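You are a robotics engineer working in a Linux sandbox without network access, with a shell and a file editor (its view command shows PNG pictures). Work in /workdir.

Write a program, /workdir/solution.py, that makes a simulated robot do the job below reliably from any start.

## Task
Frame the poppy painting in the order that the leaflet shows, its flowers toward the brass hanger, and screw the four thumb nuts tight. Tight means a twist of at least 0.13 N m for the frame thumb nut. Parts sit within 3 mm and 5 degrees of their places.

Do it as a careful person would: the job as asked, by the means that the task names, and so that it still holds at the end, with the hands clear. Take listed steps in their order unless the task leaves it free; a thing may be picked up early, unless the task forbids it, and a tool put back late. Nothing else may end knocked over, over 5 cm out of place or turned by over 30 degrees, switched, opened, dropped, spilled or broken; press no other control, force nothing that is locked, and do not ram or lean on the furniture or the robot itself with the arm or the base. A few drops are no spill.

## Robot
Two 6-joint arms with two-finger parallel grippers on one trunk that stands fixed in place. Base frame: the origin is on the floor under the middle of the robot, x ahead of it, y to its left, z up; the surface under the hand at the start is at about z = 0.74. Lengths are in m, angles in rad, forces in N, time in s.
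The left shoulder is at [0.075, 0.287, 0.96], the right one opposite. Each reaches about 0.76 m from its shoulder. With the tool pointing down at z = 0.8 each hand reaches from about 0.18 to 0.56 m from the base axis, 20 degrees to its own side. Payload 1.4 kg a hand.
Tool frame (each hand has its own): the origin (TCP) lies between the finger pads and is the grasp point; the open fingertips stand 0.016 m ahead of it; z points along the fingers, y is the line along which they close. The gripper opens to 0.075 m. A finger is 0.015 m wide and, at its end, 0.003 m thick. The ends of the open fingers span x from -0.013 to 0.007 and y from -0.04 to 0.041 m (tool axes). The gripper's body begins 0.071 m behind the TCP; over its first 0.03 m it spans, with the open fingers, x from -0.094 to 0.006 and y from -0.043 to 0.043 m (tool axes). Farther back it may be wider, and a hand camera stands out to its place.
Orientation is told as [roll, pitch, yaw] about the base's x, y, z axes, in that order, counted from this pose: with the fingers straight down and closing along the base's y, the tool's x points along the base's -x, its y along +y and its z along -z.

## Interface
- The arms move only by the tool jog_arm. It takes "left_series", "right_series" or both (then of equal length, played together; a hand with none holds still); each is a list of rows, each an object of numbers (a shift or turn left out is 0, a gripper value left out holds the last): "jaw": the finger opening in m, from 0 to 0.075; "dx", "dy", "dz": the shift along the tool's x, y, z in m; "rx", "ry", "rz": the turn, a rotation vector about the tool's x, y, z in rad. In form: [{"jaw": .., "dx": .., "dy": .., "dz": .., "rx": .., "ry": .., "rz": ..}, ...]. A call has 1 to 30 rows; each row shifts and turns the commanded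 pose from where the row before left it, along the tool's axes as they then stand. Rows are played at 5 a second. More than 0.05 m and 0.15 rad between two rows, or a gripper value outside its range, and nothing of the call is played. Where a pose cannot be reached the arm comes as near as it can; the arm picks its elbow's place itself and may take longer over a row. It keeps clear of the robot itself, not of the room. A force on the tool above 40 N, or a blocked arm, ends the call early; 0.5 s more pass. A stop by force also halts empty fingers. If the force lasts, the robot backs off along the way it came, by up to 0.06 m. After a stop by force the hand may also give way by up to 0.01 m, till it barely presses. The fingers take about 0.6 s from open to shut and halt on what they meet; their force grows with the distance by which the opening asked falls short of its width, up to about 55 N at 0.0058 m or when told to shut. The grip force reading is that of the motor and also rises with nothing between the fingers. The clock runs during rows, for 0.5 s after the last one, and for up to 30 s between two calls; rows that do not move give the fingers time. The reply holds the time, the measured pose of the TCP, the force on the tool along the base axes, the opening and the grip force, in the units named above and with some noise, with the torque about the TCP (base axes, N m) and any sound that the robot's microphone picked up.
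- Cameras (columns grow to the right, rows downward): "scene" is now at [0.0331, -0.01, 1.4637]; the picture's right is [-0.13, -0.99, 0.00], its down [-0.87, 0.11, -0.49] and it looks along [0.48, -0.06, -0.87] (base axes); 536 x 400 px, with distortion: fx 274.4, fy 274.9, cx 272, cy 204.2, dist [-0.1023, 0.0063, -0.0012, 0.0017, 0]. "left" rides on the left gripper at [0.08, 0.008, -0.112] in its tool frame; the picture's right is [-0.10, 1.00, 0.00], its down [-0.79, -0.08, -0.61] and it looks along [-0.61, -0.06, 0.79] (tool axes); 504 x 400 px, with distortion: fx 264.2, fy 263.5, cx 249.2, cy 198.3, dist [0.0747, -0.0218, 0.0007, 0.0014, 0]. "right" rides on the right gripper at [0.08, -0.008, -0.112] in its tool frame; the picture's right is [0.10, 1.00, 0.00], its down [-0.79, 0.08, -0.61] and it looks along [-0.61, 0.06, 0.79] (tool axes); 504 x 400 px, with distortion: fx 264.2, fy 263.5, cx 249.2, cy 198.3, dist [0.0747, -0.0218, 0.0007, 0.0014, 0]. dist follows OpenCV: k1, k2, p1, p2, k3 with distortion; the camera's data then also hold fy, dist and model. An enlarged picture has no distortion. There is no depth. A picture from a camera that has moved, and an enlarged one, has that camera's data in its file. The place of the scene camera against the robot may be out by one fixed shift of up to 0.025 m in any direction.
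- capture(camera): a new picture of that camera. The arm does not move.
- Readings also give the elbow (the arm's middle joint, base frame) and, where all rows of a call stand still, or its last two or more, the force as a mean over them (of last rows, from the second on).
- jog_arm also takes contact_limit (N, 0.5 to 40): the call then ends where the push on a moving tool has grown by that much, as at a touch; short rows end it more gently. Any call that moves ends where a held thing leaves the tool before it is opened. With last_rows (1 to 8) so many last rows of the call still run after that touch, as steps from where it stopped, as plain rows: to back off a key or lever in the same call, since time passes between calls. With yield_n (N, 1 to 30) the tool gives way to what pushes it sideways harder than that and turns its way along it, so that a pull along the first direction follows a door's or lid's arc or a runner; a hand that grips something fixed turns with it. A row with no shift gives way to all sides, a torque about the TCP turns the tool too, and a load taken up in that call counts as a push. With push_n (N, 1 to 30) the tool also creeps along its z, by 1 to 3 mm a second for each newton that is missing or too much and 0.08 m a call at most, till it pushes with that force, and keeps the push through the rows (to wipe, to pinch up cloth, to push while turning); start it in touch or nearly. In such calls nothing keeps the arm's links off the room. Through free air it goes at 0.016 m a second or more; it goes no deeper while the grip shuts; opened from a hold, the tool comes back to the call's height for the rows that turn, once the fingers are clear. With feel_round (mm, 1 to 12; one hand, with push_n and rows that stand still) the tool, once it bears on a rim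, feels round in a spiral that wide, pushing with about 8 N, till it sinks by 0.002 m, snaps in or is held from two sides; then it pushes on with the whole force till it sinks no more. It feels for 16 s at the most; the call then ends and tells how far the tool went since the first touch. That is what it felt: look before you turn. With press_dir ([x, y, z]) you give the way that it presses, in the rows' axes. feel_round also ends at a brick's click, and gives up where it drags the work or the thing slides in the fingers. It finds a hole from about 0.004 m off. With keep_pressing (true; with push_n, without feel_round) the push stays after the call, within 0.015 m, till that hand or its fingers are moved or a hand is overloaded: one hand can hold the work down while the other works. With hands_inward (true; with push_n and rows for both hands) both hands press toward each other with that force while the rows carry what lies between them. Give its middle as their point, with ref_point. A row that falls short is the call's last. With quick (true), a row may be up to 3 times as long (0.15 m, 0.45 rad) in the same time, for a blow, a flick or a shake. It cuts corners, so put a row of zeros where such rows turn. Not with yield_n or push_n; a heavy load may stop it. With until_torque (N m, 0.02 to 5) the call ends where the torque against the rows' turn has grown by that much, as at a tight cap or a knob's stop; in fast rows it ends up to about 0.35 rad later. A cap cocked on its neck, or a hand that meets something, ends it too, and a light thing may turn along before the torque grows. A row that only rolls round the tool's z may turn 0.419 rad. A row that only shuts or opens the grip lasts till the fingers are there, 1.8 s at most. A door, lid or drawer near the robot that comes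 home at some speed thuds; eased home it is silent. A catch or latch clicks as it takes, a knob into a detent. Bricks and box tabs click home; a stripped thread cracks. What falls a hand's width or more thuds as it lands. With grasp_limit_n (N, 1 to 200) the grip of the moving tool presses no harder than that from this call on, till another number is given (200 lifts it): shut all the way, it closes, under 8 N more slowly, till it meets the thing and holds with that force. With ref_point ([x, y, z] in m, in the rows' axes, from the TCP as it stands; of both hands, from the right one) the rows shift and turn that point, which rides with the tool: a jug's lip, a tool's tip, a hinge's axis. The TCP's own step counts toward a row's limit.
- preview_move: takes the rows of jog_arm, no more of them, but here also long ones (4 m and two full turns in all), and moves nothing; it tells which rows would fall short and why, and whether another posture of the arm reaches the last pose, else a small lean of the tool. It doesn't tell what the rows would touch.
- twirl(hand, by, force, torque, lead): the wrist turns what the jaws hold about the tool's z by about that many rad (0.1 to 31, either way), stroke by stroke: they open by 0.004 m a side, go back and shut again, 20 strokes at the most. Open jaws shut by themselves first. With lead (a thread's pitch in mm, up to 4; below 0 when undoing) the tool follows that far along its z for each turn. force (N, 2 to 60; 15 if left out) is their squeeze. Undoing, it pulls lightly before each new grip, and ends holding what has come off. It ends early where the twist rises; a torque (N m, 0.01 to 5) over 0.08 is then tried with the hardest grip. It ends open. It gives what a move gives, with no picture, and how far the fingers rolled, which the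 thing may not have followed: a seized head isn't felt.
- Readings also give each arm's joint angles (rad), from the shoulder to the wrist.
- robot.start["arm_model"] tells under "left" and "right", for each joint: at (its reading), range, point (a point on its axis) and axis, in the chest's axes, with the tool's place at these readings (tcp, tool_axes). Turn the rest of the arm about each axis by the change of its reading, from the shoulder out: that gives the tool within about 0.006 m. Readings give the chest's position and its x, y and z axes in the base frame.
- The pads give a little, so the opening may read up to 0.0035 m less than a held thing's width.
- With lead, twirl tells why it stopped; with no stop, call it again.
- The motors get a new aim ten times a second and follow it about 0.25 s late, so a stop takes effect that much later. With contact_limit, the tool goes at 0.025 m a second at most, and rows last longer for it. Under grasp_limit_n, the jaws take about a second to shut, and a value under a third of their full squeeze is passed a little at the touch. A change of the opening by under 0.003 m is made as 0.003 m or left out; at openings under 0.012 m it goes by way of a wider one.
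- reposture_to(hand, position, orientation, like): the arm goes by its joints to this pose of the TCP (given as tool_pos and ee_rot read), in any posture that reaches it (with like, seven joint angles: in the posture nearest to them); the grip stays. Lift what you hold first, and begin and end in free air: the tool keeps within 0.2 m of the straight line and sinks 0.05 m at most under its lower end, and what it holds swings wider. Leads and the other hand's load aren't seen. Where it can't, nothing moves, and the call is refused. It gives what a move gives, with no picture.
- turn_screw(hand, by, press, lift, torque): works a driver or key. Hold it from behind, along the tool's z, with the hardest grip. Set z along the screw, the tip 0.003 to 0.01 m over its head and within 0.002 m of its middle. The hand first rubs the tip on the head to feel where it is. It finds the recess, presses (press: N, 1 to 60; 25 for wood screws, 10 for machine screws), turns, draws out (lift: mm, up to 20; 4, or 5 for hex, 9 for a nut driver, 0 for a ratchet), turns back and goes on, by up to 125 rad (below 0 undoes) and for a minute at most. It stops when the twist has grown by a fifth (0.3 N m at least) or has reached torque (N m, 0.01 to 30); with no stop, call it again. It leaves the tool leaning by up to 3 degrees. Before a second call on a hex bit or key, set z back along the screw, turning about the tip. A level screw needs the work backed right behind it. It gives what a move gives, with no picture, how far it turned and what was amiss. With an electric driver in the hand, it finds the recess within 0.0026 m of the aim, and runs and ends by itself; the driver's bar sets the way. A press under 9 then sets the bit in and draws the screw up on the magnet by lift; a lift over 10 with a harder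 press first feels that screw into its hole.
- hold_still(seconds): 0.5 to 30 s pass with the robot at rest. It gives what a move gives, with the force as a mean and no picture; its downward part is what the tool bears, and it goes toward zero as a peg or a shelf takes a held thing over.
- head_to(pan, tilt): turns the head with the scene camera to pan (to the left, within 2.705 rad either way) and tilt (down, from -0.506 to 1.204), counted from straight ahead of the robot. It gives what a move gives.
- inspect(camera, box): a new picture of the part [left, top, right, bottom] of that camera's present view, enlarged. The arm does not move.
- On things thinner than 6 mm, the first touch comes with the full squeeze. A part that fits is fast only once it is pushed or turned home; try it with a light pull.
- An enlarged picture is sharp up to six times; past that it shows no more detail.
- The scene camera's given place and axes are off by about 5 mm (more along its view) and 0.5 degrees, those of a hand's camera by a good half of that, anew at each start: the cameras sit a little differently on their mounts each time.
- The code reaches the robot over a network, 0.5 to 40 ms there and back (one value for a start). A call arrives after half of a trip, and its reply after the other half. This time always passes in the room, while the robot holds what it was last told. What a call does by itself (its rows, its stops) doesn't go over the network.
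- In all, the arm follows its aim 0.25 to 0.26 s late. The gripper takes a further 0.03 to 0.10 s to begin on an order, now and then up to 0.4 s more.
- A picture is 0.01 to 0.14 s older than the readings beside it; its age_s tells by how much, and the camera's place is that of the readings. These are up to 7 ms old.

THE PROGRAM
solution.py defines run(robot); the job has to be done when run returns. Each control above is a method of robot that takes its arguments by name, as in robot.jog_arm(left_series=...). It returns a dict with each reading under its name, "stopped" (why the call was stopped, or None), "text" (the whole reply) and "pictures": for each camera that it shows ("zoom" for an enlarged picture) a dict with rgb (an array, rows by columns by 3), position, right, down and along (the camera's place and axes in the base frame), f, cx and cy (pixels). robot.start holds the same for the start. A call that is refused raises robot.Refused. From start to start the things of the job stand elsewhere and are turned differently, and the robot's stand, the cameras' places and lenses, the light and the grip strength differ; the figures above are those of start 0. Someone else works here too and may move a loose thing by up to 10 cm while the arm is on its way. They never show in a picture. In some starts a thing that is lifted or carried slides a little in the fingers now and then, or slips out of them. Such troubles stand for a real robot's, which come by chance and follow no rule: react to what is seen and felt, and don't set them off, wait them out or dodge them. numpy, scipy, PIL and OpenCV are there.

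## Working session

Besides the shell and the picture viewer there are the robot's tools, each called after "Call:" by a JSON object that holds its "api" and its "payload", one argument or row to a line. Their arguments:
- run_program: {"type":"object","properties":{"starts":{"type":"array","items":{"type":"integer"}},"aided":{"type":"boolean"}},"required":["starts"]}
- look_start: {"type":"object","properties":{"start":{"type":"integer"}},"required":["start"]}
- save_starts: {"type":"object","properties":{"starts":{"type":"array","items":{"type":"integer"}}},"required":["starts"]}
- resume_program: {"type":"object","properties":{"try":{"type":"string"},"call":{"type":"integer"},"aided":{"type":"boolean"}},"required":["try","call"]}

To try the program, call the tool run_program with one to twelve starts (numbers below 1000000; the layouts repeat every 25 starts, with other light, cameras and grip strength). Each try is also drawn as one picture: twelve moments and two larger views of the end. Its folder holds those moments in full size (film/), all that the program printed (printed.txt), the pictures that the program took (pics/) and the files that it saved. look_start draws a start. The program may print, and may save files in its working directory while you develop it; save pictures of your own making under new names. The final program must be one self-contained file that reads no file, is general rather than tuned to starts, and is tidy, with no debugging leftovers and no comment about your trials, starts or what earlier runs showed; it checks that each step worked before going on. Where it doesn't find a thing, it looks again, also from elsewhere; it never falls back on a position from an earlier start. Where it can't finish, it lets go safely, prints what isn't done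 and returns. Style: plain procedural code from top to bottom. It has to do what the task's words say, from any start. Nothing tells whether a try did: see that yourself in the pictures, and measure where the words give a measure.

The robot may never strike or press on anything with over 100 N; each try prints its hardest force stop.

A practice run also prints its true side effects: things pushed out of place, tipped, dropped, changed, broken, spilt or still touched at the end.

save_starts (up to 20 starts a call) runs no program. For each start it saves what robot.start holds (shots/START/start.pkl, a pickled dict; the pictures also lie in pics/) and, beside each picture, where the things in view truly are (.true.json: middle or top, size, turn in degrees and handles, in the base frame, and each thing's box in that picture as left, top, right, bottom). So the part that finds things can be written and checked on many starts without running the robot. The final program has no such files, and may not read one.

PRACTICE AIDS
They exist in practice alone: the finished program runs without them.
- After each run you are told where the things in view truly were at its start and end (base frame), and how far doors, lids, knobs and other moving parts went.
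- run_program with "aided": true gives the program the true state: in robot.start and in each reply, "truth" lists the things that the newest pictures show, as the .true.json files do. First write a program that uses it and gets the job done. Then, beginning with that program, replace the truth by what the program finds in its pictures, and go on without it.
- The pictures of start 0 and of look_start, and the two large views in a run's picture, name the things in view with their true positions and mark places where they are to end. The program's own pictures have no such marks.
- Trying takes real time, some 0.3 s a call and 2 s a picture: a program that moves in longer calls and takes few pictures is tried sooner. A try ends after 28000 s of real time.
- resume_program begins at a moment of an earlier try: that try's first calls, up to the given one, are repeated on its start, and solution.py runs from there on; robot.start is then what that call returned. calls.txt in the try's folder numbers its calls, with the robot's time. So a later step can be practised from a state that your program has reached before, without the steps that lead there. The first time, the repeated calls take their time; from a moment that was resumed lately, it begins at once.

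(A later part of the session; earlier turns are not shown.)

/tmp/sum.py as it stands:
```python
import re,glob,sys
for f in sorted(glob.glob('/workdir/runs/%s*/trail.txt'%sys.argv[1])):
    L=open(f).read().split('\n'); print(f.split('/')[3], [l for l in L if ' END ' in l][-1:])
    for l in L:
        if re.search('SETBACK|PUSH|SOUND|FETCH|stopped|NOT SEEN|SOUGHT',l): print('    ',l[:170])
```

Call:
{"api": "run_program", "payload": {
  "starts": [129,130,131,133,134,135,136,138,139,146,148,151],
  "aided": true
}}

```text
start 129: the program ran to its end; ended at 1482 s after 974 calls; force stops 0; side effects: none; picture: runs/048_start129/film.png
truly, at the start (base frame, m): frame back middle [0.539, 0.132, 0.763], turned -91.0 degrees; poppy painting middle [0.524, -0.191, 0.755], turned -80.0 degrees; red window mount middle [0.353, 0.194, 0.755], turned -77.0 degrees; cream window mount middle [0.345, -0.209, 0.755], turned -79.0 degrees; gilt slip middle [0.348, -0.003, 0.755], turned -100.0 degrees; acrylic pane middle [0.349, 0.374, 0.755], turned -88.0 degrees; walnut frame middle [0.55, 0.343, 0.746], turned 174.0 degrees; frame thumb nut middle [0.335, -0.338, 0.746], turned 70.0 degrees; frame thumb nut middle [0.588, -0.058, 0.746], turned -7.0 degrees; frame thumb nut middle [0.567, -0.301, 0.746], turned 91.0 degrees; frame thumb nut middle [0.636, -0.067, 0.746], turned -155.0 degrees; red tube middle [0.363, -0.439, 0.748], turned -5.0 degrees; sheet rest middle [0.353, 0.194, 0.747], turned -77.0 degrees; white box right front ear middle [0.328, -0.551, 0.741], turned to -0.0 degrees (shut 90.0, open 0.0); sheet rest middle [0.349, 0.374, 0.747], turned -88.0 degrees; white box inner wall middle [0.433, -0.5, 0.741], turned to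 -0.0 degrees (shut 90.0, open 0.0)
truly, at the end (base frame, m): frame back middle [0.515, 0.092, 0.763], turned 30.0 degrees; poppy painting middle [0.521, 0.081, 0.749], turned 31.0 degrees; red window mount middle [0.521, 0.081, 0.752], turned 31.0 degrees; cream window mount middle [0.521, 0.081, 0.755], turned 30.0 degrees; gilt slip middle [0.521, 0.081, 0.758], turned 30.0 degrees; acrylic pane middle [0.521, 0.081, 0.761], turned 30.0 degrees; walnut frame middle [0.521, 0.081, 0.769], turned -149.0 degrees; frame thumb nut middle [0.627, 0.068, 0.782], turned -88.0 degrees; frame thumb nut middle [0.481, -0.018, 0.782], turned -18.0 degrees; frame thumb nut middle [0.561, 0.18, 0.782], turned -85.0 degrees; frame thumb nut middle [0.415, 0.094, 0.782], turned -122.0 degrees; sheet rest middle [0.349, 0.373, 0.747], turned -88.0 degrees; white box right front ear middle [0.328, -0.551, 0.741], turned to -0.0 degrees (shut 90.0, open 0.0); red tube middle [0.363, -0.439, 0.748], turned -5.0 degrees; sheet rest middle [0.353, 0.194, 0.747], turned -77.0 degrees; white box right side middle [0.328, -0.653, 0.741], turned to -0.0 degrees (shut 90.0, open 0.0)
truly, parts that move: white box right front ear turns from 90 (shut) to 0 (open) degrees: -0 at the start, -0 to -0 on the way, -0 at the end; white box inner wall turns from 90 (shut) to 0 (open) degrees: -0 at the start, -0 to -0 on the way, -0 at the end; white box wall top turns from 90 (shut) to 0 (open) degrees: -0 at the start, -0 to -0 on the way, -0 at the end; white box right side turns from 90 (shut) to 0 (open) degrees: -0 at the start, -0 to -0 on the way, -0 at the end
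The painting is framed and the four nuts are tight.

start 130: the program ran to its end; ended at 1431 s after 956 calls; force stops 0; side effects: none; picture: runs/048_start130/film.png
truly, at the start (base frame, m): frame back middle [0.52, 0.101, 0.763], turned -96.0 degrees; poppy painting middle [0.491, -0.17, 0.755], turned -89.0 degrees; red window mount middle [0.33, 0.156, 0.755], turned -98.0 degrees; cream window mount middle [0.336, -0.22, 0.755], turned -89.0 degrees; gilt slip middle [0.336, -0.027, 0.755], turned -89.0 degrees; acrylic pane middle [0.335, 0.351, 0.755], turned -89.0 degrees; walnut frame middle [0.553, 0.381, 0.746], turned -22.0 degrees; frame thumb nut middle [0.598, -0.038, 0.746], turned -45.0 degrees; frame thumb nut middle [0.613, -0.251, 0.746], turned 163.0 degrees; frame thumb nut middle [0.486, -0.379, 0.746], turned 118.0 degrees; frame thumb nut middle [0.527, -0.301, 0.746], turned -100.0 degrees; sheet rest middle [0.33, 0.156, 0.747], turned -98.0 degrees; sheet rest middle [0.336, -0.027, 0.747], turned -89.0 degrees; sheet rest middle [0.336, -0.22, 0.747], turned -89.0 degrees; sheet rest middle [0.491, -0.17, 0.747], turned -89.0 degrees; sheet rest middle [0.335, 0.351, 0.747], turned -89.0 degrees
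truly, at the end (base frame, m): frame back middle [0.514, -0.005, 0.763], turned 47.0 degrees; poppy painting middle [0.523, -0.013, 0.749], turned 47.0 degrees; red window mount middle [0.523, -0.013, 0.752], turned 47.0 degrees; cream window mount middle [0.523, -0.013, 0.755], turned 47.0 degrees; gilt slip middle [0.523, -0.013, 0.758], turned 47.0 degrees; acrylic pane middle [0.523, -0.013, 0.761], turned 47.0 degrees; walnut frame middle [0.523, -0.013, 0.769], turned 47.0 degrees; frame thumb nut middle [0.418, -0.031, 0.782], turned -152.0 degrees; frame thumb nut middle [0.512, -0.119, 0.782], turned 155.0 degrees; frame thumb nut middle [0.534, 0.093, 0.782], turned -7.0 degrees; frame thumb nut middle [0.629, 0.005, 0.782], turned 54.0 degrees; sheet rest middle [0.335, 0.349, 0.747], turned -86.0 degrees; white box right front ear middle [0.328, -0.552, 0.741], turned to -0.0 degrees (shut 90.0, open 0.0); red tube middle [0.363, -0.439, 0.748], turned -5.0 degrees; sheet rest middle [0.33, 0.156, 0.747], turned -98.0 degrees; white box right side middle [0.327, -0.654, 0.741], turned to -0.0 degrees (shut 90.0, open 0.0)
truly, parts that move: white box right front ear turns from 90 (shut) to 0 (open) degrees: -0 at the start, -0 to -0 on the way, -0 at the end; white box right side turns from 90 (shut) to 0 (open) degrees: -0 at the start, -0 to -0 on the way, -0 at the end; white box inner wall turns from 90 (shut) to 0 (open) degrees: -0 at the start, -0 to -0 on the way, -0 at the end; white box wall top turns from 90 (shut) to 0 (open) degrees: -0 at the start, -0 to -0 on the way, -0 at the end; white box front wall turns from 90 (shut) to 0 (open) degrees: -0 at the start, -0 to -0 on the way, -0 at the end; white box left front ear turns from 90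 (shut) to 0 (open) degrees: -0 at the start, -0 to -0 on the way, -0 at the end
The painting is framed and the four nuts are tight.

start 131: the program ran to its end; ended at 1419 s after 937 calls; force stops 0; side effects: none; picture: runs/048_start131/film.png
truly, at the start (base frame, m): frame back middle [0.588, -0.055, 0.763], turned -91.0 degrees; poppy painting middle [0.591, -0.259, 0.755], turned -91.0 degrees; red window mount middle [0.372, 0.064, 0.755], turned -91.0 degrees; cream window mount middle [0.392, -0.316, 0.755], turned -83.0 degrees; gilt slip middle [0.415, -0.104, 0.755], turned -89.0 degrees; acrylic pane middle [0.402, 0.276, 0.755], turned -96.0 degrees; walnut frame middle [0.578, 0.265, 0.746], turned -75.0 degrees; frame thumb nut middle [0.677, -0.24, 0.746], turned -13.0 degrees; frame thumb nut middle [0.462, -0.444, 0.746], turned 116.0 degrees; frame thumb nut middle [0.489, -0.266, 0.746], turned 172.0 degrees; frame thumb nut middle [0.506, -0.461, 0.746], turned 26.0 degrees; sheet rest middle [0.402, 0.276, 0.747], turned -96.0 degrees; red tube middle [0.413, -0.539, 0.748], turned -5.0 degrees; white box right front ear middle [0.378, -0.652, 0.741], turned to -0.0 degrees (shut 90.0, open 0.0); sheet rest middle [0.392, -0.316, 0.747], turned -83.0 degrees; white box inner wall middle [0.483, -0.6, 0.741], turned to -0.0 degrees (shut 90.0, open 0.0)
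truly, at the end (base frame, m): frame back middle [0.552, -0.046, 0.763], turned 124.0 degrees; poppy painting middle [0.562, -0.039, 0.749], turned 124.0 degrees; red window mount middle [0.562, -0.039, 0.752], turned 124.0 degrees; cream window mount middle [0.562, -0.039, 0.755], turned 124.0 degrees; gilt slip middle [0.562, -0.039, 0.758], turned 124.0 degrees; acrylic pane middle [0.562, -0.039, 0.761], turned 124.0 degrees; walnut frame middle [0.562, -0.039, 0.769], turned 124.0 degrees; frame thumb nut middle [0.461, -0.005, 0.782], turned -5.0 degrees; frame thumb nut middle [0.556, -0.146, 0.782], turned -95.0 degrees; frame thumb nut middle [0.569, 0.068, 0.782], turned 7.0 degrees; frame thumb nut middle [0.664, -0.073, 0.782], turned 140.0 degrees; sheet rest middle [0.402, 0.274, 0.747], turned -95.0 degrees; red tube middle [0.413, -0.539, 0.748], turned -5.0 degrees; sheet rest middle [0.392, -0.316, 0.747], turned -83.0 degrees; white box right front ear middle [0.378, -0.652, 0.741], turned to -0.0 degrees (shut 90.0, open 0.0); white box inner wall middle [0.483, -0.6, 0.741], turned to -0.0 degrees (shut 90.0, open 0.0)
truly, parts that move: white box right front ear turns from 90 (shut) to 0 (open) degrees: -0 at the start, -0 to -0 on the way, -0 at the end; white box inner wall turns from 90 (shut) to 0 (open) degrees: -0 at the start, -0 to -0 on the way, -0 at the end; white box wall top turns from 90 (shut) to 0 (open) degrees: -0 at the start, -0 to -0 on the way, -0 at the end
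The painting is framed and the four nuts are tight.

start 133: the program ran to its end; ended at 1251 s after 789 calls; force stops 0; side effects: none; picture: runs/048_start133/film.png
truly, at the start (base frame, m): frame back middle [0.536, -0.034, 0.763], turned -101.0 degrees; poppy painting middle [0.558, -0.264, 0.755], turned -119.0 degrees; red window mount middle [0.338, 0.097, 0.755], turned -103.0 degrees; cream window mount middle [0.348, -0.295, 0.755], turned -92.0 degrees; gilt slip middle [0.354, -0.113, 0.755], turned -84.0 degrees; acrylic pane middle [0.369, 0.306, 0.755], turned -83.0 degrees; walnut frame middle [0.577, 0.266, 0.746], turned -75.0 degrees; frame thumb nut middle [0.709, -0.306, 0.746], turned -38.0 degrees; frame thumb nut middle [0.441, -0.227, 0.746], turned 138.0 degrees; frame thumb nut middle [0.453, -0.46, 0.746], turned -132.0 degrees; frame thumb nut middle [0.527, -0.45, 0.746], turned -120.0 degrees; sheet rest middle [0.338, 0.097, 0.747], turned -103.0 degrees; sheet rest middle [0.348, -0.295, 0.747], turned -92.0 degrees; sheet rest middle [0.354, -0.113, 0.747], turned -84.0 degrees; sheet rest middle [0.369, 0.306, 0.747], turned -83.0 degrees; sheet rest middle [0.558, -0.264, 0.747], turned -119.0 degrees
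truly, at the end (base frame, m): frame back middle [0.503, -0.082, 0.763], turned 84.0 degrees; poppy painting middle [0.514, -0.083, 0.749], turned 84.0 degrees; red window mount middle [0.515, -0.083, 0.752], turned 84.0 degrees; cream window mount middle [0.515, -0.082, 0.755], turned -96.0 degrees; gilt slip middle [0.515, -0.083, 0.758], turned 84.0 degrees; acrylic pane middle [0.515, -0.083, 0.761], turned 84.0 degrees; walnut frame middle [0.514, -0.083, 0.769], turned 84.0 degrees; frame thumb nut middle [0.709, -0.306, 0.746], turned -38.0 degrees; frame thumb nut middle [0.588, -0.005, 0.782], turned -47.0 degrees; frame thumb nut middle [0.459, 0.009, 0.786], turned 140.0 degrees; frame thumb nut middle [0.441, -0.16, 0.782], turned -104.0 degrees; sheet rest middle [0.37, 0.305, 0.747], turned -82.0 degrees; red tube middle [0.363, -0.539, 0.748], turned -5.0 degrees; white box right front ear middle [0.328, -0.652, 0.741], turned to -0.0 degrees (shut 90.0, open 0.0); sheet rest middle [0.348, -0.295, 0.747], turned -92.0 degrees; sheet rest middle [0.338, 0.097, 0.747], turned -103.0 degrees
truly, parts that move: white box right front ear turns from 90 (shut) to 0 (open) degrees: -0 at the start, -0 to -0 on the way, -0 at the end; white box inner wall turns from 90 (shut) to 0 (open) degrees: -0 at the start, -0 to -0 on the way, -0 at the end; white box wall top turns from 90 (shut) to 0 (open) degrees: -0 at the start, -0 to -0 on the way, -0 at the end; white box front wall turns from 90 (shut) to 0 (open) degrees: -0 at the start, -0 to -0 on the way, -0 at the end
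Setback: the fingers did not close on the part
Setback: the fingers did not close on the part
Setback: the fingers did not close on the part
Setback: the fingers did not close on the part
Setback: the fingers did not close on the part
Stopped: five tries in a row have failed. Not laid: nothing - nuts not tight: 2.

start 134: the program ran to its end; ended at 1373 s after 887 calls; force stops 0; side effects: none; picture: runs/048_start134/film.png
truly, at the start (base frame, m): frame back middle [0.448, 0.11, 0.763], turned -98.0 degrees; poppy painting middle [0.412, -0.139, 0.755], turned -111.0 degrees; red window mount middle [0.24, 0.193, 0.755], turned -79.0 degrees; cream window mount middle [0.229, -0.236, 0.755], turned -91.0 degrees; gilt slip middle [0.238, -0.031, 0.755], turned -89.0 degrees; acrylic pane middle [0.282, 0.409, 0.755], turned -112.0 degrees; walnut frame middle [0.51, 0.424, 0.746], turned 42.0 degrees; frame thumb nut middle [0.521, -0.094, 0.746], turned 150.0 degrees; frame thumb nut middle [0.542, -0.266, 0.746], turned -140.0 degrees; frame thumb nut middle [0.585, -0.378, 0.746], turned 96.0 degrees; frame thumb nut middle [0.346, -0.313, 0.746], turned 27.0 degrees; sheet rest middle [0.412, -0.139, 0.747], turned -111.0 degrees; sheet rest middle [0.238, -0.031, 0.747], turned -89.0 degrees; sheet rest middle [0.24, 0.193, 0.747], turned -79.0 degrees; sheet rest middle [0.229, -0.236, 0.747], turned -91.0 degrees; sheet rest middle [0.282, 0.409, 0.747], turned -112.0 degrees
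truly, at the end (base frame, m): frame back middle [0.392, 0.044, 0.763], turned 100.0 degrees; poppy painting middle [0.403, 0.045, 0.749], turned 100.0 degrees; red window mount middle [0.403, 0.046, 0.752], turned -80.0 degrees; cream window mount middle [0.403, 0.046, 0.755], turned -80.0 degrees; gilt slip middle [0.404, 0.045, 0.758], turned -80.0 degrees; acrylic pane middle [0.403, 0.046, 0.761], turned 101.0 degrees; walnut frame middle [0.404, 0.046, 0.769], turned -80.0 degrees; frame thumb nut middle [0.324, 0.118, 0.782], turned 18.0 degrees; frame thumb nut middle [0.452, 0.141, 0.782], turned 125.0 degrees; frame thumb nut middle [0.483, -0.026, 0.782], turned 118.0 degrees; frame thumb nut middle [0.355, -0.05, 0.782], turned 38.0 degrees; sheet rest middle [0.28, 0.402, 0.747], turned -111.0 degrees; red tube middle [0.263, -0.439, 0.748], turned -5.0 degrees; white box right front ear middle [0.228, -0.552, 0.741], turned to -0.0 degrees (shut 90.0, open 0.0); white box inner wall middle [0.333, -0.5, 0.741], turned to -0.0 degrees (shut 90.0, open 0.0); sheet rest middle [0.24, 0.193, 0.747], turned -79.0 degrees
truly, parts that move: white box inner wall turns from 90 (shut) to 0 (open) degrees: -0 at the start, -0 to -0 on the way, -0 at the end; white box wall top turns from 90 (shut) to 0 (open) degrees: -0 at the start, -0 to -0 on the way, -0 at the end; white box right front ear turns from 90 (shut) to 0 (open) degrees: -0 at the start, -0 to -0 on the way, -0 at the end; white box left front ear turns from 90 (shut) to 0 (open) degrees: -0 at the start, -0 to -0 on the way, -0 at the end
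The painting is framed and the four nuts are tight.

start 135: the program ran to its end; ended at 1100 s after 716 calls; force stops 0; side effects: none; picture: runs/048_start135/film.png
truly, at the start (base frame, m): frame back middle [0.572, -0.03, 0.763], turned 162.0 degrees; poppy painting middle [0.546, -0.256, 0.755], turned -90.0 degrees; red window mount middle [0.34, 0.059, 0.755], turned -89.0 degrees; cream window mount middle [0.35, -0.312, 0.755], turned -91.0 degrees; gilt slip middle [0.344, -0.109, 0.755], turned -90.0 degrees; acrylic pane middle [0.364, 0.269, 0.755], turned -96.0 degrees; walnut frame middle [0.571, 0.246, 0.746], turned 95.0 degrees; frame thumb nut middle [0.561, -0.399, 0.746], turned 94.0 degrees; frame thumb nut middle [0.458, -0.253, 0.746], turned -176.0 degrees; frame thumb nut middle [0.512, -0.399, 0.746], turned 110.0 degrees; frame thumb nut middle [0.662, -0.184, 0.746], turned -172.0 degrees; sheet rest middle [0.34, 0.059, 0.747], turned -89.0 degrees; red tube middle [0.363, -0.539, 0.748], turned -5.0 degrees; sheet rest middle [0.364, 0.269, 0.747], turned -96.0 degrees; sheet rest middle [0.35, -0.312, 0.747], turned -91.0 degrees; white box right front ear middle [0.328, -0.651, 0.741], turned to -0.0 degrees (shut 90.0, open 0.0)
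truly, at the end (base frame, m): frame back middle [0.48, -0.181, 0.763], turned 145.0 degrees; poppy painting middle [0.487, -0.172, 0.749], turned 145.0 degrees; red window mount middle [0.486, -0.171, 0.752], turned 145.0 degrees; cream window mount middle [0.486, -0.171, 0.755], turned -35.0 degrees; gilt slip middle [0.487, -0.171, 0.758], turned 145.0 degrees; acrylic pane middle [0.487, -0.171, 0.761], turned 145.0 degrees; walnut frame middle [0.486, -0.172, 0.769], turned -35.0 degrees; frame thumb nut middle [0.547, -0.387, 0.746], turned 70.0 degrees; frame thumb nut middle [0.454, -0.069, 0.782], turned 70.0 degrees; frame thumb nut middle [0.38, -0.176, 0.782], turned 121.0 degrees; frame thumb nut middle [0.663, -0.189, 0.746], turned -157.0 degrees; sheet rest middle [0.365, 0.266, 0.747], turned -94.0 degrees; red tube middle [0.363, -0.539, 0.748], turned -5.0 degrees; sheet rest middle [0.35, -0.312, 0.747], turned -91.0 degrees; white box right front ear middle [0.328, -0.651, 0.741], turned to -0.0 degrees (shut 90.0, open 0.0); white box inner wall middle [0.433, -0.6, 0.741], turned to -0.0 degrees (shut 90.0, open 0.0)
truly, parts that move: white box right front ear turns from 90 (shut) to 0 (open) degrees: -0 at the start, -0 to -0 on the way, -0 at the end; white box inner wall turns from 90 (shut) to 0 (open) degrees: -0 at the start, -0 to -0 on the way, -0 at the end; white box wall top turns from 90 (shut) to 0 (open) degrees: -0 at the start, -0 to -0 on the way, -0 at the end
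Setback: the frame turns along with a nut
Setback: the fingers did not close on the part
Setback: the fingers did not close on the part
Setback: the fingers did not close on the part
Setback: the fingers did not close on the part
Setback: the fingers did not close on the part
Stopped: five tries in a row have failed. Not laid: nothing - nuts not tight: 2.

start 136: the program ran to its end; ended at 1956 s after 1305 calls; force stops 0; side effects: none; picture: runs/048_start136/film.png
truly, at the start (base frame, m): frame back middle [0.591, -0.024, 0.763], turned 172.0 degrees; poppy painting middle [0.59, -0.314, 0.755], turned -96.0 degrees; red window mount middle [0.407, 0.052, 0.755], turned -91.0 degrees; cream window mount middle [0.393, -0.369, 0.755], turned -89.0 degrees; gilt slip middle [0.396, -0.176, 0.755], turned -85.0 degrees; acrylic pane middle [0.412, 0.225, 0.755], turned -89.0 degrees; walnut frame middle [0.591, 0.281, 0.746], turned -76.0 degrees; frame thumb nut middle [0.497, -0.369, 0.746], turned 129.0 degrees; frame thumb nut middle [0.514, -0.444, 0.746], turned -167.0 degrees; frame thumb nut middle [0.574, -0.2, 0.746], turned -55.0 degrees; frame thumb nut middle [0.71, -0.526, 0.746], turned -31.0 degrees; sheet rest middle [0.393, -0.369, 0.747], turned -89.0 degrees; sheet rest middle [0.396, -0.176, 0.747], turned -85.0 degrees; sheet rest middle [0.407, 0.052, 0.747], turned -91.0 degrees; sheet rest middle [0.412, 0.225, 0.747], turned -89.0 degrees; sheet rest middle [0.59, -0.314, 0.747], turned -96.0 degrees
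truly, at the end (base frame, m): frame back middle [0.504, -0.09, 0.763], turned 44.0 degrees; poppy painting middle [0.512, -0.098, 0.749], turned 44.0 degrees; red window mount middle [0.512, -0.098, 0.752], turned 44.0 degrees; cream window mount middle [0.512, -0.098, 0.755], turned -136.0 degrees; gilt slip middle [0.512, -0.098, 0.758], turned 44.0 degrees; acrylic pane middle [0.512, -0.098, 0.761], turned 45.0 degrees; walnut frame middle [0.512, -0.099, 0.769], turned 44.0 degrees; frame thumb nut middle [0.527, 0.008, 0.782], turned 103.0 degrees; frame thumb nut middle [0.406, -0.111, 0.782], turned 164.0 degrees; frame thumb nut middle [0.618, -0.085, 0.782], turned 72.0 degrees; frame thumb nut middle [0.497, -0.204, 0.782], turned -33.0 degrees; sheet rest middle [0.393, -0.369, 0.747], turned -89.0 degrees; sheet rest middle [0.413, 0.224, 0.747], turned -87.0 degrees; red tube middle [0.413, -0.589, 0.748], turned -5.0 degrees; white box right front ear middle [0.378, -0.702, 0.741], turned to -0.0 degrees (shut 90.0, open 0.0); white box inner wall middle [0.483, -0.65, 0.741], turned to -0.0 degrees (shut 90.0, open 0.0)
truly, parts that move: white box inner wall turns from 90 (shut) to 0 (open) degrees: -0 at the start, -0 to -0 on the way, -0 at the end; white box right front ear turns from 90 (shut) to 0 (open) degrees: -0 at the start, -0 to -0 on the way, -0 at the end; white box left front ear turns from 90 (shut) to 0 (open) degrees: -0 at the start, -0 to -0 on the way, -0 at the end; white box wall top turns from 90 (shut) to 0 (open) degrees: -0 at the start, -0 to -0 on the way, -0 at the end
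Setback: a nut is not where it was
Setback: the fingers did not close on the part
Setback: the fingers did not close on the part
Setback: the fingers did not close on the part
Setback: the fingers did not close on the part
The painting is framed and the four nuts are tight.

start 138: the program ran to its end; ended at 1338 s after 874 calls; force stops 0; side effects: none; picture: runs/048_start138/film.png
truly, at the start (base frame, m): frame back middle [0.496, -0.032, 0.763], turned -89.0 degrees; poppy painting middle [0.481, -0.251, 0.755], turned -88.0 degrees; red window mount middle [0.298, 0.064, 0.755], turned -92.0 degrees; cream window mount middle [0.275, -0.347, 0.755], turned -90.0 degrees; gilt slip middle [0.291, -0.134, 0.755], turned -83.0 degrees; acrylic pane middle [0.329, 0.294, 0.755], turned -82.0 degrees; walnut frame middle [0.546, 0.212, 0.746], turned 178.0 degrees; frame thumb nut middle [0.389, -0.275, 0.746], turned -167.0 degrees; frame thumb nut middle [0.557, -0.392, 0.746], turned 46.0 degrees; frame thumb nut middle [0.678, -0.29, 0.746], turned -23.0 degrees; sheet rest middle [0.291, -0.134, 0.747], turned -83.0 degrees; sheet rest middle [0.275, -0.347, 0.747], turned -90.0 degrees; sheet rest middle [0.329, 0.294, 0.747], turned -82.0 degrees; sheet rest middle [0.481, -0.251, 0.747], turned -88.0 degrees; red tube middle [0.313, -0.539, 0.748], turned -5.0 degrees; sheet rest middle [0.298, 0.064, 0.747], turned -92.0 degrees
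truly, at the end (base frame, m): frame back middle [0.478, -0.055, 0.763], turned -18.0 degrees; poppy painting middle [0.475, -0.066, 0.749], turned -18.0 degrees; red window mount middle [0.475, -0.066, 0.752], turned -18.0 degrees; cream window mount middle [0.475, -0.066, 0.755], turned 162.0 degrees; gilt slip middle [0.474, -0.066, 0.758], turned -18.0 degrees; acrylic pane middle [0.474, -0.066, 0.761], turned -18.0 degrees; walnut frame middle [0.474, -0.066, 0.769], turned 162.0 degrees; frame thumb nut middle [0.374, -0.102, 0.782], turned -68.0 degrees; frame thumb nut middle [0.536, -0.154, 0.782], turned 150.0 degrees; frame thumb nut middle [0.414, 0.022, 0.782], turned -178.0 degrees; frame thumb nut middle [0.576, -0.031, 0.782], turned 44.0 degrees; red tube middle [0.313, -0.539, 0.748], turned -5.0 degrees; sheet rest middle [0.275, -0.347, 0.747], turned -90.0 degrees; sheet rest middle [0.33, 0.291, 0.747], turned -81.0 degrees; white box right front ear middle [0.278, -0.652, 0.741], turned to -0.0 degrees (shut 90.0, open 0.0); white box inner wall middle [0.383, -0.6, 0.741], turned to -0.0 degrees (shut 90.0, open 0.0)
truly, parts that move: white box right front ear turns from 90 (shut) to 0 (open) degrees: -0 at the start, -0 to -0 on the way, -0 at the end; white box inner wall turns from 90 (shut) to 0 (open) degrees: -0 at the start, -0 to -0 on the way, -0 at the end; white box wall top turns from 90 (shut) to 0 (open) degrees: -0 at the start, -0 to -0 on the way, -0 at the end; white box left front ear turns from 90 (shut) to 0 (open) degrees: -0 at the start, -0 to -0 on the way, -0 at the end
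The painting is framed and the four nuts are tight.

start 139: the program ran to its end; ended at 1399 s after 927 calls; force stops 0; side effects: none; picture: runs/048_start139/film.png
truly, at the start (base frame, m): frame back middle [0.517, -0.049, 0.763], turned -92.0 degrees; poppy painting middle [0.507, -0.285, 0.755], turned -102.0 degrees; red window mount middle [0.345, 0.067, 0.755], turned -92.0 degrees; cream window mount middle [0.365, -0.307, 0.755], turned -91.0 degrees; gilt slip middle [0.353, -0.122, 0.755], turned -90.0 degrees; acrylic pane middle [0.338, 0.286, 0.755], turned -92.0 degrees; walnut frame middle [0.597, 0.211, 0.746], turned -107.0 degrees; frame thumb nut middle [0.269, -0.166, 0.746], turned 164.0 degrees; frame thumb nut middle [0.269, -0.346, 0.746], turned -69.0 degrees; frame thumb nut middle [0.561, -0.397, 0.746], turned -91.0 degrees; frame thumb nut middle [0.694, -0.408, 0.746], turned -20.0 degrees; sheet rest middle [0.345, 0.067, 0.747], turned -92.0 degrees; sheet rest middle [0.353, -0.122, 0.747], turned -90.0 degrees; red tube middle [0.363, -0.539, 0.748], turned -5.0 degrees; sheet rest middle [0.338, 0.286, 0.747], turned -92.0 degrees; white box right front ear middle [0.328, -0.652, 0.741], turned to -0.0 degrees (shut 90.0, open 0.0)
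truly, at the end (base frame, m): frame back middle [0.502, -0.064, 0.763], turned 127.0 degrees; poppy painting middle [0.512, -0.057, 0.749], turned 127.0 degrees; red window mount middle [0.512, -0.056, 0.752], turned 127.0 degrees; cream window mount middle [0.511, -0.057, 0.755], turned -53.0 degrees; gilt slip middle [0.512, -0.058, 0.758], turned 127.0 degrees; acrylic pane middle [0.512, -0.057, 0.761], turned 127.0 degrees; walnut frame middle [0.511, -0.058, 0.769], turned 127.0 degrees; frame thumb nut middle [0.513, 0.05, 0.782], turned -19.0 degrees; frame thumb nut middle [0.409, -0.028, 0.782], turned -21.0 degrees; frame thumb nut middle [0.615, -0.086, 0.782], turned 164.0 degrees; frame thumb nut middle [0.511, -0.164, 0.782], turned -39.0 degrees; sheet rest middle [0.338, 0.286, 0.747], turned -92.0 degrees; red tube middle [0.363, -0.539, 0.748], turned -5.0 degrees; white box right front ear middle [0.328, -0.652, 0.741], turned to -0.0 degrees (shut 90.0, open 0.0); sheet rest middle [0.365, -0.307, 0.747], turned -91.0 degrees; white box inner wall middle [0.433, -0.6, 0.741], turned to -0.0 degrees (shut 90.0, open 0.0)
truly, parts that move: white box right front ear turns from 90 (shut) to 0 (open) degrees: -0 at the start, -0 to -0 on the way, -0 at the end; white box inner wall turns from 90 (shut) to 0 (open) degrees: -0 at the start, -0 to -0 on the way, -0 at the end; white box wall top turns from 90 (shut) to 0 (open) degrees: -0 at the start, -0 to -0 on the way, -0 at the end; white box left front ear turns from 90 (shut) to 0 (open) degrees: -0 at the start, -0 to -0 on the way, -0 at the end
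Setback: the fingers did not close on the part
The painting is framed and the four nuts are tight.

start 146: the program ran to its end; ended at 1432 s after 946 calls; force stops 0; side effects: none; picture: runs/048_start146/film.png
truly, at the start (base frame, m): frame back middle [0.426, 0.019, 0.763], turned -89.0 degrees; poppy painting middle [0.405, -0.189, 0.755], turned -103.0 degrees; red window mount middle [0.249, 0.116, 0.755], turned -92.0 degrees; cream window mount middle [0.244, -0.275, 0.755], turned -85.0 degrees; gilt slip middle [0.241, -0.073, 0.755], turned -81.0 degrees; acrylic pane middle [0.271, 0.288, 0.755], turned -95.0 degrees; walnut frame middle [0.472, 0.314, 0.746], turned 21.0 degrees; frame thumb nut middle [0.438, -0.337, 0.746], turned -154.0 degrees; frame thumb nut middle [0.57, -0.051, 0.746], turned -82.0 degrees; frame thumb nut middle [0.653, -0.285, 0.746], turned -125.0 degrees; frame thumb nut middle [0.334, -0.422, 0.746], turned 151.0 degrees; sheet rest middle [0.405, -0.189, 0.747], turned -103.0 degrees; sheet rest middle [0.244, -0.275, 0.747], turned -85.0 degrees; sheet rest middle [0.241, -0.073, 0.747], turned -81.0 degrees; sheet rest middle [0.249, 0.116, 0.747], turned -92.0 degrees; sheet rest middle [0.271, 0.288, 0.747], turned -95.0 degrees
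truly, at the end (base frame, m): frame back middle [0.425, -0.026, 0.763], turned -27.0 degrees; poppy painting middle [0.42, -0.036, 0.749], turned -27.0 degrees; red window mount middle [0.419, -0.036, 0.752], turned -27.0 degrees; cream window mount middle [0.42, -0.037, 0.755], turned 153.0 degrees; gilt slip middle [0.419, -0.037, 0.758], turned -27.0 degrees; acrylic pane middle [0.419, -0.036, 0.761], turned -28.0 degrees; walnut frame middle [0.42, -0.037, 0.769], turned -27.0 degrees; frame thumb nut middle [0.525, -0.018, 0.782], turned -83.0 degrees; frame thumb nut middle [0.465, -0.134, 0.782], turned -38.0 degrees; frame thumb nut middle [0.374, 0.06, 0.782], turned -91.0 degrees; frame thumb nut middle [0.314, -0.055, 0.782], turned -95.0 degrees; sheet rest middle [0.271, 0.288, 0.747], turned -95.0 degrees; red tube middle [0.263, -0.489, 0.748], turned -5.0 degrees; white box right front ear middle [0.228, -0.602, 0.741], turned to -0.0 degrees (shut 90.0, open 0.0); white box inner wall middle [0.333, -0.55, 0.741], turned to -0.0 degrees (shut 90.0, open 0.0); white box wall top middle [0.333, -0.576, 0.741], turned to -0.0 degrees (shut 90.0, open 0.0)
truly, parts that move: white box inner wall turns from 90 (shut) to 0 (open) degrees: -0 at the start, -0 to -0 on the way, -0 at the end; white box wall top turns from 90 (shut) to 0 (open) degrees: -0 at the start, -0 to -0 on the way, -0 at the end; white box front wall turns from 90 (shut) to 0 (open) degrees: -0 at the start, -0 to -0 on the way, -0 at the end; white box right front ear turns from 90 (shut) to 0 (open) degrees: -0 at the start, -0 to -0 on the way, -0 at the end; white box left front ear turns from 90 (shut) to 0 (open) degrees: -0 at the start, -0 to -0 on the way, -0 at the end
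Setback: the red slipped out of the fingers
Setback: the back is not where it was
Setback: the back is not where it was
The painting is framed and the four nuts are tight.

start 148: the program ran to its end; ended at 1421 s after 894 calls; force stops 0; side effects: none; picture: runs/048_start148/film.png
truly, at the start (base frame, m): frame back middle [0.456, 0.14, 0.763], turned 65.0 degrees; poppy painting middle [0.423, -0.092, 0.755], turned -80.0 degrees; red window mount middle [0.242, 0.196, 0.755], turned -88.0 degrees; cream window mount middle [0.231, -0.189, 0.755], turned -93.0 degrees; gilt slip middle [0.253, -0.006, 0.755], turned -81.0 degrees; acrylic pane middle [0.242, 0.402, 0.755], turned -94.0 degrees; walnut frame middle [0.452, 0.457, 0.746], turned -155.0 degrees; frame thumb nut middle [0.476, -0.23, 0.746], turned -65.0 degrees; frame thumb nut middle [0.422, -0.241, 0.746], turned 58.0 degrees; frame thumb nut middle [0.561, -0.175, 0.746], turned 87.0 degrees; frame thumb nut middle [0.548, -0.047, 0.746], turned 166.0 degrees; red tube middle [0.263, -0.389, 0.748], turned -5.0 degrees; white box inner wall middle [0.333, -0.45, 0.741], turned to -0.0 degrees (shut 90.0, open 0.0); white box wall top middle [0.333, -0.476, 0.741], turned to -0.0 degrees (shut 90.0, open 0.0); sheet rest middle [0.242, 0.196, 0.747], turned -88.0 degrees; blue tin middle [0.398, -0.385, 0.749], turned 2.0 degrees
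truly, at the end (base frame, m): frame back middle [0.439, 0.11, 0.763], turned -121.0 degrees; poppy painting middle [0.429, 0.117, 0.749], turned -121.0 degrees; red window mount middle [0.429, 0.117, 0.752], turned 59.0 degrees; cream window mount middle [0.429, 0.117, 0.755], turned 59.0 degrees; gilt slip middle [0.429, 0.117, 0.758], turned 59.0 degrees; acrylic pane middle [0.43, 0.117, 0.761], turned 59.0 degrees; walnut frame middle [0.428, 0.116, 0.769], turned 59.0 degrees; frame thumb nut middle [0.528, 0.156, 0.782], turned 122.0 degrees; frame thumb nut middle [0.416, 0.223, 0.782], turned -100.0 degrees; frame thumb nut middle [0.33, 0.076, 0.782], turned 100.0 degrees; frame thumb nut middle [0.441, 0.01, 0.782], turned 158.0 degrees; white box right front ear middle [0.228, -0.502, 0.741], turned to -0.0 degrees (shut 90.0, open 0.0); sheet rest middle [0.242, 0.401, 0.747], turned -94.0 degrees; red tube middle [0.263, -0.389, 0.748], turned -5.0 degrees; white box right side middle [0.228, -0.603, 0.741], turned to -0.0 degrees (shut 90.0, open 0.0); white box wall top middle [0.333, -0.476, 0.741], turned to -0.0 degrees (shut 90.0, open 0.0)
truly, parts that move: white box inner wall turns from 90 (shut) to 0 (open) degrees: -0 at the start, -0 to -0 on the way, -0 at the end; white box wall top turns from 90 (shut) to 0 (open) degrees: -0 at the start, -0 to -0 on the way, -0 at the end; white box front wall turns from 90 (shut) to 0 (open) degrees: -0 at the start, -0 to -0 on the way, -0 at the end; white box right front ear turns from 90 (shut) to 0 (open) degrees: -0 at the start, -0 to -0 on the way, -0 at the end; white box right side turns from 90 (shut) to 0 (open) degrees: -0 at the start, -0 to -0 on the way, -0 at the end
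Setback: the fingers did not close on the part
The painting is framed and the four nuts are tight.

start 151: the program ran to its end; ended at 1471 s after 955 calls; force stops 0; side effects: none; picture: runs/048_start151/film.png
truly, at the start (base frame, m): frame back middle [0.429, 0.131, 0.763], turned -96.0 degrees; poppy painting middle [0.44, -0.132, 0.755], turned -88.0 degrees; red window mount middle [0.243, 0.161, 0.755], turned -78.0 degrees; cream window mount middle [0.229, -0.208, 0.755], turned -84.0 degrees; gilt slip middle [0.254, -0.023, 0.755], turned -91.0 degrees; acrylic pane middle [0.282, 0.376, 0.755], turned -89.0 degrees; walnut frame middle [0.482, 0.394, 0.746], turned 108.0 degrees; frame thumb nut middle [0.381, -0.321, 0.746], turned 9.0 degrees; frame thumb nut middle [0.322, -0.183, 0.746], turned 119.0 degrees; frame thumb nut middle [0.449, -0.02, 0.746], turned 146.0 degrees; frame thumb nut middle [0.547, -0.231, 0.746], turned 168.0 degrees; sheet rest middle [0.254, -0.023, 0.747], turned -91.0 degrees; sheet rest middle [0.44, -0.132, 0.747], turned -88.0 degrees; sheet rest middle [0.243, 0.161, 0.747], turned -78.0 degrees; sheet rest middle [0.229, -0.208, 0.747], turned -84.0 degrees; sheet rest middle [0.282, 0.376, 0.747], turned -89.0 degrees
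truly, at the end (base frame, m): frame back middle [0.392, 0.042, 0.763], turned 89.0 degrees; poppy painting middle [0.405, 0.042, 0.749], turned 90.0 degrees; red window mount middle [0.405, 0.042, 0.752], turned 90.0 degrees; cream window mount middle [0.404, 0.042, 0.755], turned 90.0 degrees; gilt slip middle [0.404, 0.042, 0.758], turned 90.0 degrees; acrylic pane middle [0.404, 0.042, 0.761], turned 90.0 degrees; walnut frame middle [0.404, 0.043, 0.769], turned 90.0 degrees; frame thumb nut middle [0.34, 0.128, 0.782], turned 60.0 degrees; frame thumb nut middle [0.339, -0.042, 0.782], turned 111.0 degrees; frame thumb nut middle [0.47, 0.127, 0.782], turned -24.0 degrees; frame thumb nut middle [0.469, -0.043, 0.782], turned 162.0 degrees; red tube middle [0.263, -0.439, 0.748], turned -5.0 degrees; sheet rest middle [0.282, 0.376, 0.747], turned -89.0 degrees; white box right front ear middle [0.228, -0.552, 0.741], turned to -0.0 degrees (shut 90.0, open 0.0); white box inner wall middle [0.333, -0.5, 0.741], turned to -0.0 degrees (shut 90.0, open 0.0); white box wall top middle [0.333, -0.526, 0.741], turned to -0.0 degrees (shut 90.0, open 0.0)
truly, parts that move: white box inner wall turns from 90 (shut) to 0 (open) degrees: -0 at the start, -0 to -0 on the way, -0 at the end; white box right side turns from 90 (shut) to 0 (open) degrees: -0 at the start, -0 to -0 on the way, -0 at the end; white box right front ear turns from 90 (shut) to 0 (open) degrees: -0 at the start, -0 to -0 on the way, -0 at the end; white box wall top turns from 90 (shut) to 0 (open) degrees: -0 at the start, -0 to -0 on the way, -0 at the end
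Setback: the fingers missed the pane
Setback: the fingers missed the pane
The painting is framed and the four nuts are tight.
```

```bash
cd /workdir/dev; python3 /tmp/sum.py 048 | cut -c1-150; for s in 133 135 136 139 148; do echo $s; grep -B1 "SETBACK the fingers did not" ../runs/048_start$s/trail.txt | grep jaw | cut -c1-200; done
```

```text
048_start129 ["[974 1482s 2519r] END ['painting', 'red', 'cream', 'gilt', 'pane', 'frame'] [0, 3, 2, 1] 0 "]
     [603 970s 1620r] FETCH nut 3 0.5 0.5 [[521.35 -87.92 740.  ]] 0.0 1.0 
     [776 1207s 2006r] FETCH nut 3 0.62 0.62 [[519.39 -72.03 740.  ]] 0.0 0.6559394478294431 
     [914 1413s 2284r] stopped right why=['right hand out of reach, approached as far as the arm can: row 12 (row 12: joint 4 at its end (1 is at the 
048_start130 ["[956 1431s 2299r] END ['painting', 'red', 'cream', 'gilt', 'pane', 'frame'] [3, 0, 1, 2] 0 "]
     [74 127s 240r] PUSH back right [-1.  0.  0.] 0.009000000000000001 1.14 
     [116 213s 361r] SOUGHT back [ 6.42 -3.09  0.   -0.   -0.   -0.36] 
     [170 326s 530r] PUSH back left [1. 0. 0.] 0.009896650873666223 1.14 
     [239 465s 694r] SOUGHT back [-12.26   0.3   -0.     0.    -0.    -5.48] 
     [614 957s 1555r] FETCH nut 3 0.95 0.95 [[ 387.67 -119.65  740.  ]] 0.0 0.983376392886104 
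     [797 1204s 1952r] FETCH nut 3 0.38 0.38 [[ 568.48 -251.5   740.  ]] 0.0 1.0 
048_start131 ["[937 1419s 2321r] END ['painting', 'red', 'cream', 'gilt', 'pane', 'frame'] [3, 1, 2, 0] 0 "]
     [71 122s 221r] PUSH back right [0. 1. 0.] 0.009374772752291219 1.14 
     [172 325s 523r] PUSH back right [0. 1. 0.] 0.010277491014912384 1.14 
     [767 1179s 1934r] FETCH nut 3 0.74 0.74 [[ 576.8  -328.19  740.  ]] 0.0 0.6667755639442621 
048_start133 ["[789 1251s 1853r] END ['painting', 'red', 'cream', 'gilt', 'pane', 'frame'] [3, 1] 5 "]
     [97 182s 307r] SOUGHT back [-6.83 10.62  0.    0.    0.   30.  ] 
     [102 188s 327r] PUSH back right [0. 1. 0.] 0.010145612653052055 1.14 
     [117 218s 362r] PUSH back left [1. 0. 0.] 0.010671538375224297 0.94 
     [135 252s 401r] PUSH back left [1. 0. 0.] 0.010035810383832326 1.14 
     [658 1074s 1662r] stopped right why=stopped in row 13 (right hand): the held thing left the tool; the commanded pose is now the measured one
     [663 1081s 1675r] stopped right why=stopped in row 4 (right hand): the held thing left the tool; the commanded pose is now the measured one
     [663 1081s 1675r] SETBACK the fingers did not close on the part 
     [665 1084s 1677r] stopped right why=['right hand out of reach, approached as far as the arm can: row 5 (row 5: joint 4 at its end (1 is at the sh
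     [666 1084s 1678r] stopped right why=['right hand out of reach, approached as far as the arm can: row 2 (row 2: joint 4 at its end (1 is at the sh
     [693 1121s 1719r] SETBACK the fingers did not close on the part 
     [695 1124s 1726r] stopped right why=['right hand out of reach, approached as far as the arm can: row 6 (row 6: joint 4 at its end (1 is at the sh
     [696 1125s 1727r] stopped right why=['right hand out of reach, approached as far as the arm can: row 2 (row 2: joint 4 at its end (1 is at the sh
     [723 1160s 1766r] SETBACK the fingers did not close on the part 
     [725 1163s 1769r] stopped right why=['right hand out of reach, approached as far as the arm can: row 5 (row 5: joint 4 at its end (1 is at the sh
     [726 1164s 1769r] stopped right why=['right hand out of reach, approached as far as the arm can: row 2 (row 2: joint 4 at its end (1 is at the sh
     [753 1199s 1806r] SETBACK the fingers did not close on the part 
     [756 1203s 1809r] stopped right why=['right hand out of reach, approached as far as the arm can: row 1 (row 1: joint 4 at its end (1 is at the sh
     [783 1238s 1841r] SETBACK the fingers did not close on the part 
     [786 1242s 1848r] stopped right why=['right hand out of reach, approached as far as the arm can: row 1 (row 1: joint 4 at its end (1 is at the sh
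048_start134 ["[887 1373s 2272r] END ['painting', 'red', 'cream', 'gilt', 'pane', 'frame'] [0, 3, 1, 2] 0 "]
     [170 341s 576r] PUSH back left [-1.  0.  0.] 0.009154037848692433 1.14 
     [203 414s 644r] SOUGHT back [-1.71 13.81  0.    0.   -0.   21.37] 
     [726 1148s 1912r] FETCH nut 3 0.38 0.38 [[ 555.37 -370.15  740.  ]] 0.0 1.0 
048_start135 ["[716 1100s 1723r] END ['painting', 'red', 'cream', 'gilt', 'pane', 'frame'] [3, 0] 6 "]
     [175 349s 592r] SOUGHT back [-2.12  4.25  0.    0.    0.   -3.3 ] 
     [180 356s 610r] PUSH back right [-1.  0.  0.] 0.009000000000000001 1.14 
     [417 718s 1152r] SETBACK the frame turns along with a nut 
     [624 980s 1592r] SETBACK the fingers did not close on the part 
     [646 1007s 1625r] SETBACK the fingers did not close on the part 
     [668 1036s 1659r] SETBACK the fingers did not close on the part 
     [690 1063s 1688r] SETBACK the fingers did not close on the part 
     [712 1091s 1717r] SETBACK the fingers did not close on the part 
048_start136 ["[1305 1956s 3129r] END ['painting', 'red', 'cream', 'gilt', 'pane', 'frame'] [3, 1, 0, 2] 5 "]
     [181 360s 583r] PUSH back right [0. 1. 0.] 0.016779446659377223 1.14 
     [200 400s 633r] PUSH back left [1. 0. 0.] 0.009581802280259684 0.9107474618042706 
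     [601 979s 1456r] SETBACK a nut is not where it was 
     [875 1379s 2113r] SETBACK the fingers did not close on the part 
     [970 1517s 2467r] SETBACK the fingers did not close on the part 
     [998 1556s 2525r] SETBACK the fingers did not close on the part 
     [1027 1595s 2571r] SETBACK the fingers did not close on the part 
     [1146 1726s 2805r] FETCH nut 3 0.82 0.82 [[ 564.32 -393.51  740.  ]] 0.0 1.0 
048_start138 ["[874 1338s 2171r] END ['painting', 'red', 'cream', 'gilt', 'pane', 'frame'] [2, 3, 0, 1] 0 "]
     [84 152s 259r] SOUGHT back [-0.35  0.03 -0.   -0.   -0.   -0.53] 
     [518 829s 1306r] FETCH nut 2 0.62 0.62 [[ 556.2  -334.35  740.  ]] 0.0 1.0 
     [715 1106s 1790r] FETCH nut 3 0.5 0.5 [[ 567.84 -349.99  740.  ]] 0.0 1.0 
048_start139 ["[927 1399s 2283r] END ['painting', 'red', 'cream', 'gilt', 'pane', 'frame'] [3, 2, 0, 1] 1 "]
     [155 303s 483r] PUSH back right [-1.  0.  0.] 0.009000000000000001 1.14 
     [216 424s 632r] SETBACK the fingers did not close on the part 
     [768 1177s 1920r] FETCH nut 3 0.74 0.74 [[ 554.95 -378.73  740.  ]] 0.0 1.0 
048_start146 ["[946 1432s 2360r] END ['painting', 'red', 'cream', 'gilt', 'pane', 'frame'] [0, 2, 3, 1] 3 "]
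     [81 152s 246r] stopped left why=stopped in row 9 (left hand): the held thing left the tool; the commanded pose is now the measured one
     [81 152s 246r] SETBACK the red slipped out of the fingers 
     [185 374s 561r] stopped right why=stopped in row 4 (right hand): the held thing left the tool; the commanded pose is now the measured one
     [187 378s 564r] stopped right why=stopped in row 4 (right hand): the held thing left the tool; the commanded pose is now the measured one
     [227 455s 672r] SETBACK the back is not where it was 
     [243 472s 710r] SETBACK the back is not where it was 
     [587 932s 1480r] FETCH nut 2 0.5 0.5 [[ 532.14 -120.14  740.  ]] 0.0 0.8292980097657112 
     [782 1198s 1942r] FETCH nut 3 0.62 0.62 [[ 564.41 -279.09  740.  ]] 0.0 0.7536276209970751 
048_start148 ["[894 1421s 2358r] END ['painting', 'red', 'cream', 'gilt', 'pane', 'frame'] [1, 2, 0, 3] 1 "]
     [89 168s 321r] stopped right why=['right hand out of reach, approached as far as the arm can: row 4 (row 4: joint 6 at its end (1 is at the shoul
     [90 172s 325r] stopped right why=['right hand out of reach, approached as far as the arm can: row 18 (row 18: joint 6 at its end (1 is at the sho
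     [119 234s 410r] SOUGHT back [ 2.03 -2.82  0.   -0.   -0.    0.92] 
     [266 515s 788r] SETBACK the fingers did not close on the part 
     [586 968s 1644r] FETCH nut 2 0.38 0.38 [[ 530.98 -113.9   740.  ]] 0.0 1.0 
     [742 1192s 1999r] FETCH nut 3 0.5 0.5 [[ 555.06 -155.4   740.  ]] 0.0 1.0 
048_start151 ["[955 1472s 2402r] END ['painting', 'red', 'cream', 'gilt', 'pane', 'frame'] [3, 1, 2, 0] 2 "]
     [163 330s 500r] SETBACK the fingers missed the pane 
     [194 393s 615r] SETBACK the fingers missed the pane 
133
[663 1081s 1675r] jaw 0.0 0.022 5.2 
[693 1121s 1719r] jaw 0.0156 0.022 6.9 
[723 1160s 1766r] jaw 0.0165 0.022 4.7 
[753 1199s 1806r] jaw 0.0168 0.022 6.1 
[783 1238s 1841r] jaw 0.0153 0.022 5.3 
135
[624 980s 1592r] jaw 0.0 0.022 0.2 
[646 1007s 1625r] jaw 0.0059 0.022 34.6 
[668 1036s 1659r] jaw 0.0007 0.022 1.0 
[690 1063s 1688r] jaw 0.0 0.022 0.2 
[712 1091s 1717r] jaw 0.0 0.022 0.1 
136
[875 1379s 2113r] jaw 0.0 0.022 29.2 
[970 1517s 2467r] jaw 0.0 0.022 44.8 
[998 1556s 2525r] jaw 0.0 0.022 13.5 
[1027 1595s 2571r] jaw 0.0 0.022 20.0 
139
[216 424s 632r] jaw 0.0 0.027999999999999997 43.3 
148
[266 515s 788r] jaw 0.0 0.022 43.9 
```

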